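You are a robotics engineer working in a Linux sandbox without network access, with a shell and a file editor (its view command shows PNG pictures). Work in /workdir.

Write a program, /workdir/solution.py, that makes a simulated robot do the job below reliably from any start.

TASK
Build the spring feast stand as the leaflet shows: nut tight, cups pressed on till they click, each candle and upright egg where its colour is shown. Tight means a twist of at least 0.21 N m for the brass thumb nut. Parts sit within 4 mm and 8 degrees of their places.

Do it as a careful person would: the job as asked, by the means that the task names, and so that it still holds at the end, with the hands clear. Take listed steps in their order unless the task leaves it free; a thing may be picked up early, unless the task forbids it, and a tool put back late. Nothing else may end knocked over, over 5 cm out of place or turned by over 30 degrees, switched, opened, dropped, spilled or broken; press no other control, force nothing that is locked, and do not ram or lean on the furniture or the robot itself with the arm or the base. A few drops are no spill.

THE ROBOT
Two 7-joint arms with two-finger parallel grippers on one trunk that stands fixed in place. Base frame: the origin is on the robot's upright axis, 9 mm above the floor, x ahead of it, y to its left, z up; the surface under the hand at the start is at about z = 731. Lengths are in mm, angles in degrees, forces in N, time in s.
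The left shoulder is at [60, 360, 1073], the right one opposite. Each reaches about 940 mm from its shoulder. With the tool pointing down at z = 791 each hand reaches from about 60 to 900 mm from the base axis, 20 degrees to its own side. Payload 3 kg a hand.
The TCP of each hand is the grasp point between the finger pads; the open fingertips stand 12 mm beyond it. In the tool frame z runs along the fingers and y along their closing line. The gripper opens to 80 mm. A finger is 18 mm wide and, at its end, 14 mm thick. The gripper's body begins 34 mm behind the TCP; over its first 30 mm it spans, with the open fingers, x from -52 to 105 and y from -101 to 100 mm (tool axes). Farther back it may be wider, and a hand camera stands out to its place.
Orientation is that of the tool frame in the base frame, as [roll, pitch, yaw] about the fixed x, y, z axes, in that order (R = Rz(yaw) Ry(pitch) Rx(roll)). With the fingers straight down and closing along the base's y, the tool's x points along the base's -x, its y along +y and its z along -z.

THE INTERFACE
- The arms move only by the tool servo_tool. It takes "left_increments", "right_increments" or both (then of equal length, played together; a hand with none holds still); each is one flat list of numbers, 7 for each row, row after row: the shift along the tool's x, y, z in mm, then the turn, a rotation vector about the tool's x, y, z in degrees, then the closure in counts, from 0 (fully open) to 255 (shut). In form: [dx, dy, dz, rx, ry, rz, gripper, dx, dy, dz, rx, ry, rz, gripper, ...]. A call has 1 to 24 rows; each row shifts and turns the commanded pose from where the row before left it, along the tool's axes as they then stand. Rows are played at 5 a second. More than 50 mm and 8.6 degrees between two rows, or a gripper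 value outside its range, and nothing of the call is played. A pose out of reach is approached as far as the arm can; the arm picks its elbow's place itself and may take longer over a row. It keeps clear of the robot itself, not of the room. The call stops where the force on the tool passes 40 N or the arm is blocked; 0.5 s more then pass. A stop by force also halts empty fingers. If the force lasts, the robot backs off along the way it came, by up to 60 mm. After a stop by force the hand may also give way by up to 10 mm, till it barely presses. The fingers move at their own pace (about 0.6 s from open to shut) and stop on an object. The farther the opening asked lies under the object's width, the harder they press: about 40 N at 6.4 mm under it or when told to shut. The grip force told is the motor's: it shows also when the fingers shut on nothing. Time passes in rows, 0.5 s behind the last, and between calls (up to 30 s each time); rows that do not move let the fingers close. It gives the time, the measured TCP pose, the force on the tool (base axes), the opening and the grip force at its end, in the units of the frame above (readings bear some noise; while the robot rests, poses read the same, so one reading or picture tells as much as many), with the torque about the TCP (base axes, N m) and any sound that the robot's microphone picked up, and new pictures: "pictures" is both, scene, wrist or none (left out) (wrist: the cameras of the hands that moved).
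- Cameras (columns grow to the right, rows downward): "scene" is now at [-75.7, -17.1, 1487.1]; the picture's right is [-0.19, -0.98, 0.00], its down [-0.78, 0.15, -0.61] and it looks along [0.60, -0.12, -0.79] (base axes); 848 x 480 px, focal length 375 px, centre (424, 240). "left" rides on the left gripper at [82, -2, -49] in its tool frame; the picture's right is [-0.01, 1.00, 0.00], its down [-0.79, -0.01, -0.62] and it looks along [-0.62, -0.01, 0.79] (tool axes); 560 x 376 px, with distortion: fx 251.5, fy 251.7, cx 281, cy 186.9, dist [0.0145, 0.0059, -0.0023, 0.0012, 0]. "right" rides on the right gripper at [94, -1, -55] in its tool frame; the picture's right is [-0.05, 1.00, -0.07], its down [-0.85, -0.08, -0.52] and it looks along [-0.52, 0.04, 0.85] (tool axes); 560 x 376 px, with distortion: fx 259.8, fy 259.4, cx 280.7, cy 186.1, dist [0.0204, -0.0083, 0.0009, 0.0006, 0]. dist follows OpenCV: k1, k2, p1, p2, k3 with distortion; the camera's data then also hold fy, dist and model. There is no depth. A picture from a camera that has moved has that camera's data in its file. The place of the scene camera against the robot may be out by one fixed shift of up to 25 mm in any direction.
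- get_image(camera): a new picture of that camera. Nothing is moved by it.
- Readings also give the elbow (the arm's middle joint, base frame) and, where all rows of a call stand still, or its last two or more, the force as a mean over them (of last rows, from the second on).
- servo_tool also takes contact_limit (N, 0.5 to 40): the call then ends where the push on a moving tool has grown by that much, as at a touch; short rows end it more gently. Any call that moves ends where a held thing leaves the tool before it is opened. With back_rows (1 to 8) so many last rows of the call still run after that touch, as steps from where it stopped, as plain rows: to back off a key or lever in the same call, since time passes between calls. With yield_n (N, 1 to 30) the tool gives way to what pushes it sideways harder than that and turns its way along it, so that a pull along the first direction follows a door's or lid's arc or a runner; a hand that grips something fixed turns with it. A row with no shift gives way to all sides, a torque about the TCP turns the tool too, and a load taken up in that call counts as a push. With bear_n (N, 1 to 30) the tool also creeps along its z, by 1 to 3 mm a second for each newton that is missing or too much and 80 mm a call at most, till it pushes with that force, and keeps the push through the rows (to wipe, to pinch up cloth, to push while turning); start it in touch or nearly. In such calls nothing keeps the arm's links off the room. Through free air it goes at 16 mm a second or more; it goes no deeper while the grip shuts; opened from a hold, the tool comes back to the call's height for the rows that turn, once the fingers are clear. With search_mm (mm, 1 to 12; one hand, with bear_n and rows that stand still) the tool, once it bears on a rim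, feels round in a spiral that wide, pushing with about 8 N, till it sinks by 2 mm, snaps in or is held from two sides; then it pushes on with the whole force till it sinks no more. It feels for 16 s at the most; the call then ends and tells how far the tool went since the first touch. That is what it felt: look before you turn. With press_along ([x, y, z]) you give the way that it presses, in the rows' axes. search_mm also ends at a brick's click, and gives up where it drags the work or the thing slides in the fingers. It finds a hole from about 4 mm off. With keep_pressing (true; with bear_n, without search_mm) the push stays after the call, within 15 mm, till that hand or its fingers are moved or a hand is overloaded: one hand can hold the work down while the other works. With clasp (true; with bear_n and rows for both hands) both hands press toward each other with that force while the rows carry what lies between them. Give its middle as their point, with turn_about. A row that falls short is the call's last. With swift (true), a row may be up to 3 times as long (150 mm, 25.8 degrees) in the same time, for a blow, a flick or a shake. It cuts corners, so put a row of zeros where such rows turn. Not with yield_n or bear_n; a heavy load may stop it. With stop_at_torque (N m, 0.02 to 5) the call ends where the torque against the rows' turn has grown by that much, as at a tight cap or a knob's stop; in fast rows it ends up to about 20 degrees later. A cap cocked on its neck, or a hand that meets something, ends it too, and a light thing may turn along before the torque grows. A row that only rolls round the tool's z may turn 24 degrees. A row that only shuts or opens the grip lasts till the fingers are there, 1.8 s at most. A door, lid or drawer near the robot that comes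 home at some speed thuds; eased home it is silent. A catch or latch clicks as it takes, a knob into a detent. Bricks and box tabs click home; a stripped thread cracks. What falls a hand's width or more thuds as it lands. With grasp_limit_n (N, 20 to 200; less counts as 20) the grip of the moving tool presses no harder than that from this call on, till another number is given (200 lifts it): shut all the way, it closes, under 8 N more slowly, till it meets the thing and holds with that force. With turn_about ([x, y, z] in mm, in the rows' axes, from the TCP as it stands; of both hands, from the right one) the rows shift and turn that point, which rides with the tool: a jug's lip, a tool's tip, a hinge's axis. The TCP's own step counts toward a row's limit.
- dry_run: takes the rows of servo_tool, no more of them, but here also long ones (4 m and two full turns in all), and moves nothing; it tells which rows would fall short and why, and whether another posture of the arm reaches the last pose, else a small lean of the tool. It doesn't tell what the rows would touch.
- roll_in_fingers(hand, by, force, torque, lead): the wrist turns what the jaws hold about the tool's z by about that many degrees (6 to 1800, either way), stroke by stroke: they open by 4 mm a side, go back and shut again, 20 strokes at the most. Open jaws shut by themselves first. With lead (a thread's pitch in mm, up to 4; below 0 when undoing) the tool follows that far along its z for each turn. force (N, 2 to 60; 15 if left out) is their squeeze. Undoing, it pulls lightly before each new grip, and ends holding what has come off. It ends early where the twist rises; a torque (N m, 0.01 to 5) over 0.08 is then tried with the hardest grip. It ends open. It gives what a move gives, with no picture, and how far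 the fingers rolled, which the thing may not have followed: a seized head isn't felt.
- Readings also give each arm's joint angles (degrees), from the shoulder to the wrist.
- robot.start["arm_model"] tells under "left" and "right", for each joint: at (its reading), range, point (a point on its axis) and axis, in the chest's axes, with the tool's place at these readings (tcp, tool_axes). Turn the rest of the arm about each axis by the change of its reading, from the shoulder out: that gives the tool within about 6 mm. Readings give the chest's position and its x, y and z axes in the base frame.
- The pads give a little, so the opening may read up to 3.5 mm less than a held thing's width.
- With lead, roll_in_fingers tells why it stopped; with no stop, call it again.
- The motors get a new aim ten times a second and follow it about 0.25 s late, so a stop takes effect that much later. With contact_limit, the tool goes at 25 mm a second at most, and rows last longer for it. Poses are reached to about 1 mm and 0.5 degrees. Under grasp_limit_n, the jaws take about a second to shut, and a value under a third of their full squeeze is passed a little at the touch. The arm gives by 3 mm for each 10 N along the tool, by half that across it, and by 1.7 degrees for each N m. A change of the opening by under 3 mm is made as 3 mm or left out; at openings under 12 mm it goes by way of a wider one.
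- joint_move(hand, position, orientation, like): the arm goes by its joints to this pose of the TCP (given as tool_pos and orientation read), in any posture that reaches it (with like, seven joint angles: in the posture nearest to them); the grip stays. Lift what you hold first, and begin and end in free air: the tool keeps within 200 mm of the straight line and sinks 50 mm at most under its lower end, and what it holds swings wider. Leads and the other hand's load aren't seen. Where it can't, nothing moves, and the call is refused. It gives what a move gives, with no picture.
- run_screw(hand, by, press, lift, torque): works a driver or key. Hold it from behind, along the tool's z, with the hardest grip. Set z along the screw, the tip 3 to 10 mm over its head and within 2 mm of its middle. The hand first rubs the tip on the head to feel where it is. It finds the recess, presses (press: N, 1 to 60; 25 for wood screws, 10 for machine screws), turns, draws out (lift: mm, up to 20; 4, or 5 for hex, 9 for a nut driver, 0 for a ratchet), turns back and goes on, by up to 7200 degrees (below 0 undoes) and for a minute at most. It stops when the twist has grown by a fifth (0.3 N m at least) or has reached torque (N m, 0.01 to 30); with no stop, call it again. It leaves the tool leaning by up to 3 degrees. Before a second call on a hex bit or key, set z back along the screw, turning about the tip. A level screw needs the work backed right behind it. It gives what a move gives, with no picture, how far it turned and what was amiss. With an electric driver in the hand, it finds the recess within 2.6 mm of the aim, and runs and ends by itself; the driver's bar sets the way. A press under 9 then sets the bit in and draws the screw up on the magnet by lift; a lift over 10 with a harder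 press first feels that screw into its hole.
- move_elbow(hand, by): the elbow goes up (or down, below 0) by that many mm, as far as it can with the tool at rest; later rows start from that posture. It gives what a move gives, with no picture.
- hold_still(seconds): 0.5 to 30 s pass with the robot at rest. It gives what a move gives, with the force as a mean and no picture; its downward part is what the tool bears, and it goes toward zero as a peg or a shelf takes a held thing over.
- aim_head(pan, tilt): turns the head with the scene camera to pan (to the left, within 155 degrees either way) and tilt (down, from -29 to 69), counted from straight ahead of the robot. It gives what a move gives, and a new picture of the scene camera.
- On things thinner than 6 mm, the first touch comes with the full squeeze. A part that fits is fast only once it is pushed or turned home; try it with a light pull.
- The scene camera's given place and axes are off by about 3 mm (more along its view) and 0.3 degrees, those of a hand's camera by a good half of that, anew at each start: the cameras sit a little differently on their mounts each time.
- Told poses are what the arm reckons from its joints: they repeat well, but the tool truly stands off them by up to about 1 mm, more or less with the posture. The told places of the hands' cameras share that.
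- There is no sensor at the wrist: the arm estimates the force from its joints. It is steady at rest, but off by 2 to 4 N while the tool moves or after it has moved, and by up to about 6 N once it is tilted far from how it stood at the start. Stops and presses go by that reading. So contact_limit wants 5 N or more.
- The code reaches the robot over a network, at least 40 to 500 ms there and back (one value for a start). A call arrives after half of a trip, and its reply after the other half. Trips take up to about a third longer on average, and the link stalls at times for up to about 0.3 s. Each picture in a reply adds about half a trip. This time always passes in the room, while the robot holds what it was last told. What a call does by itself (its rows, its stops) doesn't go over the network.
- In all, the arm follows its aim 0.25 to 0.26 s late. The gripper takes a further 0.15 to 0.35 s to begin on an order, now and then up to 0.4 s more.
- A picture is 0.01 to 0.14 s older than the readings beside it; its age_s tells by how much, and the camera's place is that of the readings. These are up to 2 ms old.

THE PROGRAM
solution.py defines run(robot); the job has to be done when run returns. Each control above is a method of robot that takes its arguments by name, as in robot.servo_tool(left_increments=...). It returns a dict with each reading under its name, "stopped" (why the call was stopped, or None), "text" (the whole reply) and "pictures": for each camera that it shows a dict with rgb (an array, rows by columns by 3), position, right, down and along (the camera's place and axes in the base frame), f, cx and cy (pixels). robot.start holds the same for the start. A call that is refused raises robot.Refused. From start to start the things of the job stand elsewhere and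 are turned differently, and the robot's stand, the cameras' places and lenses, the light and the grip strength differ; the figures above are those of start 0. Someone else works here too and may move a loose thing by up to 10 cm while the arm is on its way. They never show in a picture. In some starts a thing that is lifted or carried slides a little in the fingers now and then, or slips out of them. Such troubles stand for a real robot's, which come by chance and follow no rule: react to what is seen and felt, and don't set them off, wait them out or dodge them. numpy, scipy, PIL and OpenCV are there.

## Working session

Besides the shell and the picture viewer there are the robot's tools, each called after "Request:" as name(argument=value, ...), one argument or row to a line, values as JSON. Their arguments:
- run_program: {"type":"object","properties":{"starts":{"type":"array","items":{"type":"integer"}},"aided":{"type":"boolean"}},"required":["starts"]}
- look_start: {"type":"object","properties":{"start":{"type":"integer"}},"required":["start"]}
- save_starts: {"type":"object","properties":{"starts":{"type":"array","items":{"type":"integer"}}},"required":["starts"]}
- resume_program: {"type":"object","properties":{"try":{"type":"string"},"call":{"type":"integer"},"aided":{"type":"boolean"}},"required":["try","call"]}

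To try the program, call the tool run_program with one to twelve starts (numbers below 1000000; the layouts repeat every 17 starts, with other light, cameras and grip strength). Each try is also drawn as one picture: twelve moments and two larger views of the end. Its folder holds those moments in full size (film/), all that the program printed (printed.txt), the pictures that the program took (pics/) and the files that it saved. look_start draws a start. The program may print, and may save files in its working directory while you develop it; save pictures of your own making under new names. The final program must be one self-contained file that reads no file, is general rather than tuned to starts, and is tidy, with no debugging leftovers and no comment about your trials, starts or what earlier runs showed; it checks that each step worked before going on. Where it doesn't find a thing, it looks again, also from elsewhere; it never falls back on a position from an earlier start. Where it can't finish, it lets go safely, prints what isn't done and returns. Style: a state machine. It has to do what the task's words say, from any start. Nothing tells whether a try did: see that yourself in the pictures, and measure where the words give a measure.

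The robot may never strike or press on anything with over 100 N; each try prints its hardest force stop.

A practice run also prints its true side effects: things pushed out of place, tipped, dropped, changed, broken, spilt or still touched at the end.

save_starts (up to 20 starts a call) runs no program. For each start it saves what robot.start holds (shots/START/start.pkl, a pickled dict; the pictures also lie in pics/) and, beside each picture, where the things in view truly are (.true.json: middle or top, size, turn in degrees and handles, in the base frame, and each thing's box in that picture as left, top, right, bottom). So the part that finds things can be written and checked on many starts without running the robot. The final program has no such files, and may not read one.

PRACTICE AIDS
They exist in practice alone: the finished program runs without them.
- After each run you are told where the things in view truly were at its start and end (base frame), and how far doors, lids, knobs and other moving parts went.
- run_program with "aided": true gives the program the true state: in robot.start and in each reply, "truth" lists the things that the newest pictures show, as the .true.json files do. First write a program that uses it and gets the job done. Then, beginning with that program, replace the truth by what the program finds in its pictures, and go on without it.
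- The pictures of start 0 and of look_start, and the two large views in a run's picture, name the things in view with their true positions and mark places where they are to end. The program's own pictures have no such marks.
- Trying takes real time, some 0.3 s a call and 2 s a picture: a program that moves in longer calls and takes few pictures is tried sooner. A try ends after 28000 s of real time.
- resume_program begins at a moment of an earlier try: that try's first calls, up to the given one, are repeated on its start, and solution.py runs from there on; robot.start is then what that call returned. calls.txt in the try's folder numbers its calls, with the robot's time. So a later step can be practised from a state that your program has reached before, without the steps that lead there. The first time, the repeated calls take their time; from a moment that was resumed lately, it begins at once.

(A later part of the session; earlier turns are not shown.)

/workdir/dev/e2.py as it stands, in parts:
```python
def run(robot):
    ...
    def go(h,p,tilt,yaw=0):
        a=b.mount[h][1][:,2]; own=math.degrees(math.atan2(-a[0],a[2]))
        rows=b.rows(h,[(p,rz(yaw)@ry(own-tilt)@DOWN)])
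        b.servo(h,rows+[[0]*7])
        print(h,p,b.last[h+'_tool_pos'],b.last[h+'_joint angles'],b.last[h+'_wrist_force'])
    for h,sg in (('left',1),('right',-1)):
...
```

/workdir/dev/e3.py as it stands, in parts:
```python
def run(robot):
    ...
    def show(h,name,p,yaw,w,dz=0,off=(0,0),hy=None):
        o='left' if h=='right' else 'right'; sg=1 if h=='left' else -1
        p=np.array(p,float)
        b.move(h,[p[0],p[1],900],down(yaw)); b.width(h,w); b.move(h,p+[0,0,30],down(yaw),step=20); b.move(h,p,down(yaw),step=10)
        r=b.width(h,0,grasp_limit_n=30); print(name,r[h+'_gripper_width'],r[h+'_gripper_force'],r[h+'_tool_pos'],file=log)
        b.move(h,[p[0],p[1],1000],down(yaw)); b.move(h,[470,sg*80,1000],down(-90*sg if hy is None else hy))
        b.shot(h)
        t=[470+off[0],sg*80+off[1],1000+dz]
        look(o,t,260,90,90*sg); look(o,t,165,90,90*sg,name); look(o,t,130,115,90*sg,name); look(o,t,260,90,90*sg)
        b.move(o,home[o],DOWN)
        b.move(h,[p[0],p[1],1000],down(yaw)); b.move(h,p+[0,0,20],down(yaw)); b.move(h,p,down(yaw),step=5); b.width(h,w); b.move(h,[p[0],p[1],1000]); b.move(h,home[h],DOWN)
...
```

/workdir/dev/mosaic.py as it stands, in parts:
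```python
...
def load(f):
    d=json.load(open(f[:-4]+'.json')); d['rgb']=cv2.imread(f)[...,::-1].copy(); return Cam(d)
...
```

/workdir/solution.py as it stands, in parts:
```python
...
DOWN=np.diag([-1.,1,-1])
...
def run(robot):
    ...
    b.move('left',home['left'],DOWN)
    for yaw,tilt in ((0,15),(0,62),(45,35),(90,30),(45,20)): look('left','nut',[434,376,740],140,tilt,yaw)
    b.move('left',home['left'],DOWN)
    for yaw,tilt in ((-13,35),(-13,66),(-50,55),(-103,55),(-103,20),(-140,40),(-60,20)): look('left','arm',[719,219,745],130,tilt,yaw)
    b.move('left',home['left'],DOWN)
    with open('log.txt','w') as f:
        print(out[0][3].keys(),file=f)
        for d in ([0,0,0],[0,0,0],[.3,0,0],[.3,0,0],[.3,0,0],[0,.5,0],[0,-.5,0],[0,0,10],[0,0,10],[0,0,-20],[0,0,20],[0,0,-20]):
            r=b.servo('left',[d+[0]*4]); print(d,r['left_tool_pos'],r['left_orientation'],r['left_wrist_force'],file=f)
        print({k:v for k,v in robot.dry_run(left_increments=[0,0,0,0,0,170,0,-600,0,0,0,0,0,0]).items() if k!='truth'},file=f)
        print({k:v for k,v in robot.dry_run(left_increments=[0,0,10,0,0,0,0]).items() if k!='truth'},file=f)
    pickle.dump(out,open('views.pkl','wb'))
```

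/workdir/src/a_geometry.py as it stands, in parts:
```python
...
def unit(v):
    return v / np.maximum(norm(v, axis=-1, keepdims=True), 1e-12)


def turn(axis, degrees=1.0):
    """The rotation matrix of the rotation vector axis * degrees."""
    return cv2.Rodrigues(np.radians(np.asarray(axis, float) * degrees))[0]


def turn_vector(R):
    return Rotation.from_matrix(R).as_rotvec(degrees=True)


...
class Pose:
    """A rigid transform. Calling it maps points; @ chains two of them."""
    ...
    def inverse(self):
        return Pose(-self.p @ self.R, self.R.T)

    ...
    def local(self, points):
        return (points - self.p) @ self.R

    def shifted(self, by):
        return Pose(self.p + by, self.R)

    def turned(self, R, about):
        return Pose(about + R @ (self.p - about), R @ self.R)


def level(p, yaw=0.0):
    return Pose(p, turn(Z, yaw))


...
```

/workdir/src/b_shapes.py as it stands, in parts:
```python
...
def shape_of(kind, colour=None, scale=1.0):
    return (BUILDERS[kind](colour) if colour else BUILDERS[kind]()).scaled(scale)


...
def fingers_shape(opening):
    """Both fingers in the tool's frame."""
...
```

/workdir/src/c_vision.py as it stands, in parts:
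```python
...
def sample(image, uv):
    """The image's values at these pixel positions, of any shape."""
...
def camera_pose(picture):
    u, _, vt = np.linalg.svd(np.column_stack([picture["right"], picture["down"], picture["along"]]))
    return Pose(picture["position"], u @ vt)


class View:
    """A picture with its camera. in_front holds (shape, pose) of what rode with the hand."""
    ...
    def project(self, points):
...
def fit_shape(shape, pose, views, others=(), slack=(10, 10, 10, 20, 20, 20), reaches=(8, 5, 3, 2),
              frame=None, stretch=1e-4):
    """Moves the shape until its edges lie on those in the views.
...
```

```bash
cd /workdir && cat > src/d_robot.py <<'E'
# ---------------------------------------------------------------- the robot

ROW_SHIFT, ROW_TURN, CALL_ROWS = 45.0, 8.0, 24
FULL_OPENING = 80.0


class Trouble(Exception):
    """A step did not go as planned."""


def between(a, b, shift, degrees):
    """Evenly spaced poses after a, up to b, in steps no longer than these."""
    rotation = turn_vector(a.R.T @ b.R)
    n = math.ceil(max(norm(b.p - a.p) / shift, norm(rotation) / degrees, 1e-6))
    return [Pose(a.p + (b.p - a.p) * k / n, a.R @ turn(rotation, k / n)) for k in range(1, n + 1)]


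class Linkage:
    """An arm's joints, to foresee how it will stand along a path."""

    def __init__(self, model, chest):
        self.at, self.limits = vec(*model["at"]), vec(*model["range"])
        self.points, self.axes = chest(model["point"]), unit(vec(*model["axis"])) @ chest.R.T
        self.tool = chest @ Pose(model["tcp"], np.transpose(model["tool_axes"]))

    def forward(self, joints):
        """The tool's pose, and a point and an axis for each joint."""
        moved, points, axes = Pose(), [], []
        for point, axis, by in zip(self.points, self.axes, joints - self.at):
            points.append(moved(point))
            axes.append(moved.R @ axis)
            moved = moved @ Pose().turned(turn(axis, by), point)
        return moved @ self.tool, np.array(points), np.array(axes)

    def solve(self, joints, goal):
        """The joints nearest to these that reach a nearby goal, or None."""
        for _ in range(12):
            tool, points, axes = self.forward(joints)
            error = np.r_[(goal.p - tool.p) / 300, cv2.Rodrigues(goal.R @ tool.R.T)[0][:, 0]]
            if norm(error) < 0.003:
                within = np.all((joints > self.limits[:, 0] + 6) & (joints < self.limits[:, 1] - 6))
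                return joints if within else None
            jacobian = np.hstack([np.cross(axes, tool.p - points) / 300, axes]).T
            step = jacobian.T @ np.linalg.solve(jacobian @ jacobian.T + 0.002 * np.eye(6), error)
            joints = joints + np.degrees(step)
        return None


class Hand:
    """One arm with its gripper and camera. Both hands share the dict of latest readings."""

    def __init__(self, name, robot, readings):
        self.name, self.robot, self.readings = name, robot, readings
        self.side = 1 if name == "left" else -1
        chest = Pose(readings["chest position"], np.transpose(readings["chest axes"]))
        self.linkage = Linkage(readings["arm_model"][name], chest)
        self.told_mount = self.mount = self.pose.inverse @ camera_pose(readings["pictures"][name])
        self.gain, self.opening, self.load = np.ones(3), FULL_OPENING, None

    def reading(self, name):
        return np.array(self.readings[f"{self.name}_{name}"], float)

    @property
    def pose(self):
        return Pose(self.reading("tool_pos"), Rotation.from_euler("xyz", self.reading("orientation"), True).as_matrix())

    @property
    def width(self):
        return float(self.reading("gripper_width"))

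    def call(self, control, **arguments):
        reply = getattr(self.robot, control)(**arguments)
        self.readings.update(reply)
        return reply

    def play(self, poses, **options):
        """Takes the tool through these poses, one row each. Gives the last reply."""
        closure, rows = 255 * (1 - self.opening / FULL_OPENING), []
        for a, b in zip([self.pose, *poses], poses):
            rows.append([*a.local(b.p), *turn_vector(a.R.T @ b.R), closure])
        for first in range(0, len(rows), CALL_ROWS):
            increments = [float(value) for row in rows[first:first + CALL_ROWS] for value in row]
            reply = self.call("servo_tool", **{f"{self.name}_increments": increments}, **options)
            if reply["stopped"]:
                break
        return reply

    def move(self, *path, pace=1.0, **options):
        """Goes in straight lines through the poses of the path."""
        legs = zip([self.pose, *path], path)
        return self.play([p for a, b in legs for p in between(a, b, ROW_SHIFT * pace, ROW_TURN * pace)], **options)

    def rest(self, rows=1, **options):
        return self.play([self.pose] * rows, **options)

    def grip(self, opening, **options):
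        self.opening = float(np.clip(opening, 0, FULL_OPENING))
        return self.rest(**options)

    def view(self, picture):
        tool = camera_pose(picture) @ self.told_mount.inverse
        return View(picture, tool @ self.mount, self.gain, [(fingers_shape(round(self.width)), tool)])

    def picture(self):
        return self.robot.get_image(camera=self.name)["pictures"][self.name]

    def look(self):
        return self.view(self.picture())

    def calibrate(self, pictures):
        """Finds the camera's true place on the hand from the edges of the open black pads."""
        edges = [([8.75, side * 49.5, z], side * Y) for side in (-1, 1) for z in range(-3, 9)]
        edges += [([8.75, side * y, 10], Z) for side in (-1, 1) for y in np.arange(41.5, 48, 0.5)]
        points, outward = (np.array(column, float) for column in zip(*edges))
        mean = {**pictures[0], "rgb": np.mean([p["rgb"] for p in pictures], axis=0, dtype=np.float32)}
        for reach in (24, 12, 6, 3, 2):
            view = View(mean, self.mount)
            uv = view.project(points)
            along = unit(view.project(points + np.cross(X, outward)) - uv)
            normals = along[:, ::-1] * (-1, 1)
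            offsets = np.arange(-reach - 3, reach + 3.1, 0.5)
            profile = sample(view.rgb, uv[:, None] + offsets[:, None] * normals[:, None]).mean(2) ** GAMMA
            rise = np.maximum(profile[:, 2:] - profile[:, :-2], 0)
            rise = np.maximum(rise - 0.7 * rise.max(1, keepdims=True), 0) + 1e-9
            found = rise @ offsets[1:-1] / rise.sum(1)
            slope = np.column_stack([np.sum((view.project(points - axis) - uv) * normals, 1) for axis in (X, Y, Z)])
            shift = least_squares(lambda d: slope @ d - found, np.zeros(3), loss="soft_l1", f_scale=0.2).x
            self.mount = self.mount.shifted(shift)


E
cat > dev/t3.py <<'E'
exec(open('/workdir/dev/lib.py').read())
M={h:Pose(**d) for h,d in pickle.load(open('dev/mount0.pkl','rb')).items()}
print({h:M[h].p for h in M})
for i in range(9):
    st=pickle.load(open(f'shots/{i}/start.pkl','rb'))
    for h in M:
        H=Hand(h,None,st); H.calibrate([picture(f) for f in sorted(glob.glob(f'runs/004_start{i}/pics/*{h}.png'))]); a=H.mount.p
        H=Hand(h,None,st); H.calibrate([st['pictures'][h]])
        print(i,h,a,a-H.told_mount.p,H.mount.p-a)
E
python dev/t3.py
```

```text
{'left': array([ 83.26,  -2.14, -46.64]), 'right': array([ 93.5 ,  -1.05, -52.7 ])}
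0 left [ 83.15  -1.92 -46.94] [ 2.25 -1.82  1.96] [ 0.01  0.02 -0.03]
0 right [ 93.52  -1.04 -52.55] [ 0.22 -0.64  0.65] [-3.88 -2.18  2.79]
1 left [ 88.92  -3.16 -47.76] [ 0.72 -3.16  0.74] [-3.67  2.38  2.66]
1 right [ 87.84  -5.15 -54.63] [ 1.14 -1.15 -4.43] [-0.03  0.02 -0.01]
2 left [ 82.25  -2.72 -44.87] [-1.25 -3.52  3.53] [ 0.    0.01 -0.01]
2 right [ 81.96   3.21 -49.94] [ 0.06 -1.19 -1.54] [-0.08  0.05  0.11]
3 left [ 84.53  -1.8  -46.96] [-0.07 -2.4   3.54] [-3.42  2.33  2.56]
3 right [ 92.61   6.48 -56.49] [ 2.81  1.68 -3.89] [-3.91 -2.58  3.17]
4 left [ 87.83  -3.21 -54.14] [ 0.83 -2.57  0.96] [-3.69 -2.15  2.95]
4 right [ 82.64   1.79 -48.52] [ 2.06 -1.11 -1.96] [-0.02  0.01 -0.01]
5 left [ 86.08   2.48 -51.23] [ 1.77 -1.68 -0.13] [-7.7  -0.89  6.38]
5 right [ 90.58  -3.07 -53.99] [ 0.58  1.23 -1.09] [-0.08  0.05  0.2 ]
6 left [ 86.25  -0.72 -48.65] [ 1.45 -3.02 -0.05] [0.02 0.01 0.06]
6 right [ 86.71  -5.33 -51.76] [ 0.91 -0.13 -3.06] [-3.57 -1.97  2.83]
7 left [ 90.44  -4.46 -49.6 ] [ 0.86 -2.76  0.15] [-3.96  2.53  2.58]
7 right [ 88.6   -3.15 -52.82] [-2.29 -0.82 -1.88] [-0.02  0.01  0.01]
8 left [ 86.57  -3.16 -51.01] [ 2.57 -2.57  1.19] [ 0.04  0.03 -0.07]
8 right [ 88.67   3.35 -48.15] [-0.93 -0.27 -0.36] [-0.04  0.01 -0.01]
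```

```bash
cd /workdir && python - <<'E'
s=open('src/d_robot.py').read()
s=s.replace("""normals[:, None]).mean(2) ** GAMMA
""","""normals[:, None]).mean(2)
            profile = profile ** GAMMA if reach < 5 else -1 / (profile + 10)
""")
open('src/d_robot.py','w').write(s)
E
python dev/t3.py
```

```text
{'left': array([ 83.26,  -2.14, -46.64]), 'right': array([ 93.5 ,  -1.05, -52.7 ])}
0 left [ 83.15  -1.92 -46.93] [ 2.25 -1.82  1.97] [ 0.01  0.02 -0.03]
0 right [ 93.52  -1.03 -52.55] [ 0.22 -0.63  0.65] [-0.03  0.01  0.02]
1 left [ 88.93  -3.16 -47.77] [ 0.73 -3.16  0.73] [-0.03 -0.01  0.08]
1 right [ 87.84  -5.15 -54.63] [ 1.14 -1.15 -4.43] [-0.03  0.02 -0.01]
2 left [ 82.25  -2.72 -44.87] [-1.25 -3.52  3.53] [ 0.01  0.   -0.01]
2 right [ 81.96   3.2  -49.94] [ 0.06 -1.2  -1.54] [-0.08  0.05  0.11]
3 left [ 84.53  -1.8  -46.96] [-0.07 -2.4   3.54] [ 0.01  0.01 -0.04]
3 right [ 92.6    6.47 -56.48] [ 2.8   1.67 -3.88] [-0.03  0.01  0.04]
4 left [ 87.84  -3.21 -54.14] [ 0.84 -2.56  0.96] [ 0.03  0.02 -0.05]
4 right [ 82.64   1.79 -48.52] [ 2.06 -1.11 -1.96] [-0.01  0.01 -0.02]
5 left [ 86.07   2.47 -51.23] [ 1.76 -1.68 -0.13] [ 0.    0.01 -0.01]
5 right [ 90.57  -3.07 -53.98] [ 0.57  1.23 -1.08] [-0.08  0.04  0.2 ]
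6 left [ 86.25  -0.72 -48.65] [ 1.45 -3.02 -0.05] [0.02 0.02 0.06]
6 right [ 86.71  -5.33 -51.76] [ 0.91 -0.13 -3.06] [-0.05  0.02  0.07]
7 left [ 90.44  -4.46 -49.6 ] [ 0.86 -2.76  0.15] [-0.07 -0.03 -0.05]
7 right [ 88.6   -3.15 -52.82] [-2.29 -0.82 -1.88] [-0.03  0.01  0.01]
8 left [ 86.57  -3.16 -51.02] [ 2.57 -2.57  1.18] [ 0.03  0.03 -0.07]
8 right [ 88.68   3.35 -48.15] [-0.93 -0.28 -0.36] [-0.03  0.01 -0.01]
```

```bash
cd /workdir && cat > dev/e5.py <<'E'
import pickle
np.set_printoptions(precision=2,suppress=True,linewidth=200)
def run(robot):
    LOG=open('log.txt','w'); J=[]
    def log(*a): print(*a,file=LOG,flush=True)
    R=dict(robot.start); L,Rh=Hand('left',robot,R),Hand('right',robot,R)
    n=[0]; call0=Hand.call
    def call(s,c,**k):
        j0,p0=s.reading('joint angles'),s.pose
        r=call0(s,c,**k); n[0]+=1; J.append((s.name,c,k,j0,p0.__dict__,s.reading('joint angles')))
        ex={a:b for a,b in r.items() if not a.startswith(('left_','right_','chest','head')) and a not in('text','pictures','truth','time_s') and b is not None}
        kk={a:b for a,b in k.items() if 'incr' not in a}
        if ex or kk: log('  ',n[0],c[:5],kk,'->',s.pose.p,'F',s.reading('wrist_force'),'M',s.reading('moment'),'w',s.width,s.reading('gripper_force'),ex)
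        return r
    Hand.call=call
    VS=[]
    def look(h,tag):
        v=h.look(); n[0]+=1; VS.append(tag); log('  pic',n[0],tag); return v
    home={L:Pose([400,350,1080],DOWN),Rh:Pose([400,-560,1080],DOWN)}
    for h in home:
        h.calibrate([R['pictures'][h.name]] if R['pictures'] else [robot.start['pictures'][h.name]])
    L.gain=vec(.87,.95,1.25); Rh.gain=vec(.97,.98,1.06)
    for h in home: h.move(home[h])
    S=level([446.23,-135.23,732.18],12.2)
    def go(h,T,z=1010):
        a=h.pose; h.move(Pose([*a.p[:2],max(z,a.p[2])],a.R),Pose([*T.p[:2],z],T.R),T,pace=.8)
    def settle(h,T):
        for _ in range(3):
            h.move(T)
            if norm(h.pose.p-T.p)<.35: break
    def pick(h,sh,pose,G,w,lim=40,inside=False,op=None):
        h.opening=op or min(w+16,80)
        go(h,(pose@G).shifted(45*Z)); f=fit_shape(sh,pose,[look(h,'pre')],slack=(5,5,.01,.01,.01,5)); log('prefit',f.pose.p-pose.p,f.support); pose=f.pose
        settle(h,(pose@G).shifted(12*Z)); h.move(pose@G,contact_limit=10)
        h.grip(80 if inside else 0,grasp_limit_n=lim); g=h.pose.inverse@pose
        h.move(h.pose.shifted(40*Z),pace=.3)
        T=h.pose; f=fit_shape(sh,T@g,[look(h,'held')],slack=(2,2,2,5,5,5)); g2=T.inverse@f.pose
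        log('inhand',g.p,g2.p,turn_vector(g2.R@g.R.T),f.support); return g2
    def put(h,sh,g,target,depth,force=8,release=True,w=0):
        T=target@g.inverse
        go(h,T.shifted((depth+5)*Z)); settle(h,T.shifted((depth+5)*Z)); look(h,'over')
        r=h.move(T.shifted(-4*Z),contact_limit=force); short=h.pose.p[2]-T.p[2]; log('short',round(short,2))
        if short>2.5:
            look(h,'stuck'); h.rest(3,bear_n=12,search_mm=4); log('short after search',h.pose.p-T.p)
        if release: drop(h,sh,target,w)
    def drop(h,sh,target,w):
        look(h,'in'); h.grip(w); h.move(h.pose.shifted(45*Z),pace=.3)
        f=fit_shape(sh,target,[look(h,'done')],slack=(3,3,3,5,5,5)); log('placed',target.local(f.pose.p),turn_vector(target.R.T@f.pose.R),f.support)
    def G(z,x=0,yaw=0): return Pose([x,0,z],turn(Z,yaw)@DOWN)
    log('EGG'); sh=shape_of('egg','yellow'); g=pick(Rh,sh,level([506,-341,739.5],-90),G(27),38.4)
    put(Rh,sh,g,S@level(RING_PLACES[2]+4*Z,45),14,w=50); go(Rh,home[Rh])
    log('HUB'); sh=shape_of('hub'); g=pick(L,sh,level([372.56,144.7,740.0],-90.6),G(15),51)
    put(L,sh,g,S@level(FLANGE_TOP*Z,-90),ROD_TOP-FLANGE_TOP,w=62)
    log('ARM'); sh=shape_of('arm'); g=pick(L,sh,Pose([710.55,179.71,749.5],turn(Z,77.2)@turn(Y,6.7)),G(13,6),5)
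    put(L,sh,g,S@level(QUARTERS[1]@X*SOCKET_CIRCLE+(FLANGE_TOP+HUB_HEIGHT)*Z,90),TENON_LENGTH,w=16)
    log('DISH'); sh=shape_of('dish'); g=pick(L,sh,level([398.25,239.45,740.38],-90),G(30),58,inside=True,op=42)
    put(L,sh,g,S@level((FLANGE_TOP+HUB_HEIGHT)*Z,-90),ROD_TOP-FLANGE_TOP-HUB_HEIGHT,w=42)
    log('NUT'); sh=shape_of('nut'); g=pick(L,sh,level([432.1,375.52,731.2],-60),G(14.5),28)
    t=S@level((FLANGE_TOP+HUB_HEIGHT+DISH_FLOOR)*Z,-60)
    put(L,sh,g,t,13,release=False)
    for k in range(3):
        r=L.call('roll_in_fingers',hand='left',by=1800,force=15,torque=.3,lead=1.25); look(L,'rolled')
        if 'twist' in r['text'] or 'tight' in r['text']: break
    drop(L,sh,t,40); go(L,home[L])
    log('CUP'); sh=shape_of('cup'); g=pick(Rh,sh,level([422.09,-680.77,730.8],0),G(24.5),19.6)
    t=S@level(QUARTERS[1]@X*(SOCKET_CIRCLE+ARM_REACH)+(FLANGE_TOP+HUB_HEIGHT+DISC_TOP)*Z,0)
    put(Rh,sh,g,t,7,release=False)
    for f in (12,20,30):
        r=Rh.rest(8,bear_n=f)
        if 'click' in r['text']: break
    drop(Rh,sh,t,34); go(Rh,home[Rh])
    log('POT'); sh=shape_of('pot'); g=pick(L,sh,level([400,58,739.5],-30),G(66),52.4,lim=20)
    put(L,sh,g,S@level((FLANGE_TOP+HUB_HEIGHT+DISH_FLOOR)*Z,-60),18,w=66); go(L,home[L],1040)
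    log('CANDLE'); sh=shape_of('candle','yellow'); g=pick(Rh,sh,level([516,-558,739.5],-60),G(68),19.6)
    Rh.move(Rh.pose.shifted(200*Z)); Rh.move(Pose([*t.p[:2],1050],S.R@DOWN))
    put(Rh,sh,g,t.shifted(6*Z),24,w=34); go(Rh,home[Rh],1050)
    for yaw in (0,-50):
        C=turn(Z,yaw)@turn(Y,-35)@DOWN@L.mount.R; L.move(Pose(S([0,50,125])-190*C[:,2],C)@L.mount.inverse,pace=.6); look(L,'side')
    pickle.dump(J,open('joints.pkl','wb'))
E
grep -n "^G=" dev/t1.py; cat src/*.py dev/e5.py > solution.py
```

```text
4:G={'left':gain('runs/003_start0/pics/055_left.png',(50,20,400,150)),'right':gain('runs/003_start0/pics/031_right.png',(20,20,200,200))}
```

Request:
run_program(
  starts=[0],
)

```text
start 0: the program ran to its end; ended at 428 s after 178 calls; force stops 0; side effects: none; picture: runs/007_start0/film.png
truly, at the start (base frame, mm): copper feast stand middle [446.0, -135.0, 795.0], turned -78.0 degrees; walnut hub block middle [372.0, 144.0, 749.0], turned -91.0 degrees; copper top dish middle [398.0, 239.0, 753.0], turned -64.0 degrees; ribboned wheat pot middle [400.0, 58.0, 783.0], turned -112.0 degrees; brass candle arm middle [719.0, 219.0, 744.0], turned 77.0 degrees; red feast candle middle [502.0, -433.0, 781.0], turned -96.0 degrees; red wooden egg middle [232.0, -415.0, 756.0], turned 89.0 degrees; brass candle arm middle [592.0, 84.0, 752.0], turned -151.0 degrees; blue feast candle middle [521.0, -397.0, 781.0], turned -153.0 degrees; blue wooden egg middle [416.0, -495.0, 767.0], turned 162.0 degrees; brass candle arm middle [595.0, 203.0, 756.0], turned 83.0 degrees; green feast candle middle [497.0, -524.0, 781.0], turned 23.0 degrees; green wooden egg middle [426.0, -429.0, 767.0], turned 81.0 degrees; brass candle arm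 middle [597.0, 2.0, 749.0], turned -14.0 degrees; yellow feast candle middle [516.0, -558.0, 781.0], turned 126.0 degrees; yellow wooden egg middle [506.0, -341.0, 765.0], turned -114.0 degrees
truly, at the end (base frame, mm): copper feast stand middle [448.0, -132.0, 795.0], turned -80.0 degrees; walnut hub block middle [449.0, -132.0, 828.0], turned -80.0 degrees; ribboned wheat pot middle [446.0, -134.0, 888.0], turned -130.0 degrees; brass candle arm middle [439.0, -74.0, 832.0], turned 100.0 degrees; red feast candle middle [502.0, -433.0, 781.0], turned -96.0 degrees; red wooden egg middle [232.0, -415.0, 756.0], turned 89.0 degrees; brass candle arm middle [592.0, 84.0, 752.0], turned -151.0 degrees; blue feast candle middle [692.0, -434.0, 741.0], turned -1.0 degrees; blue wooden egg middle [416.0, -495.0, 767.0], turned 162.0 degrees; green feast candle middle [497.0, -524.0, 781.0], turned 23.0 degrees; green wooden egg middle [426.0, -429.0, 767.0], turned 81.0 degrees; brass candle arm middle [597.0, 2.0, 749.0], turned -13.0 degrees; yellow feast candle middle [384.0, -49.0, 750.0], turned 118.0 degrees; yellow wooden egg middle [400.0, -202.0, 763.0], turned 28.0 degrees; brass candle cup middle [412.0, -70.0, 750.0], turned -149.0 degrees; brass candle cup middle [279.0, -118.0, 745.0], turned -126.0 degrees
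```

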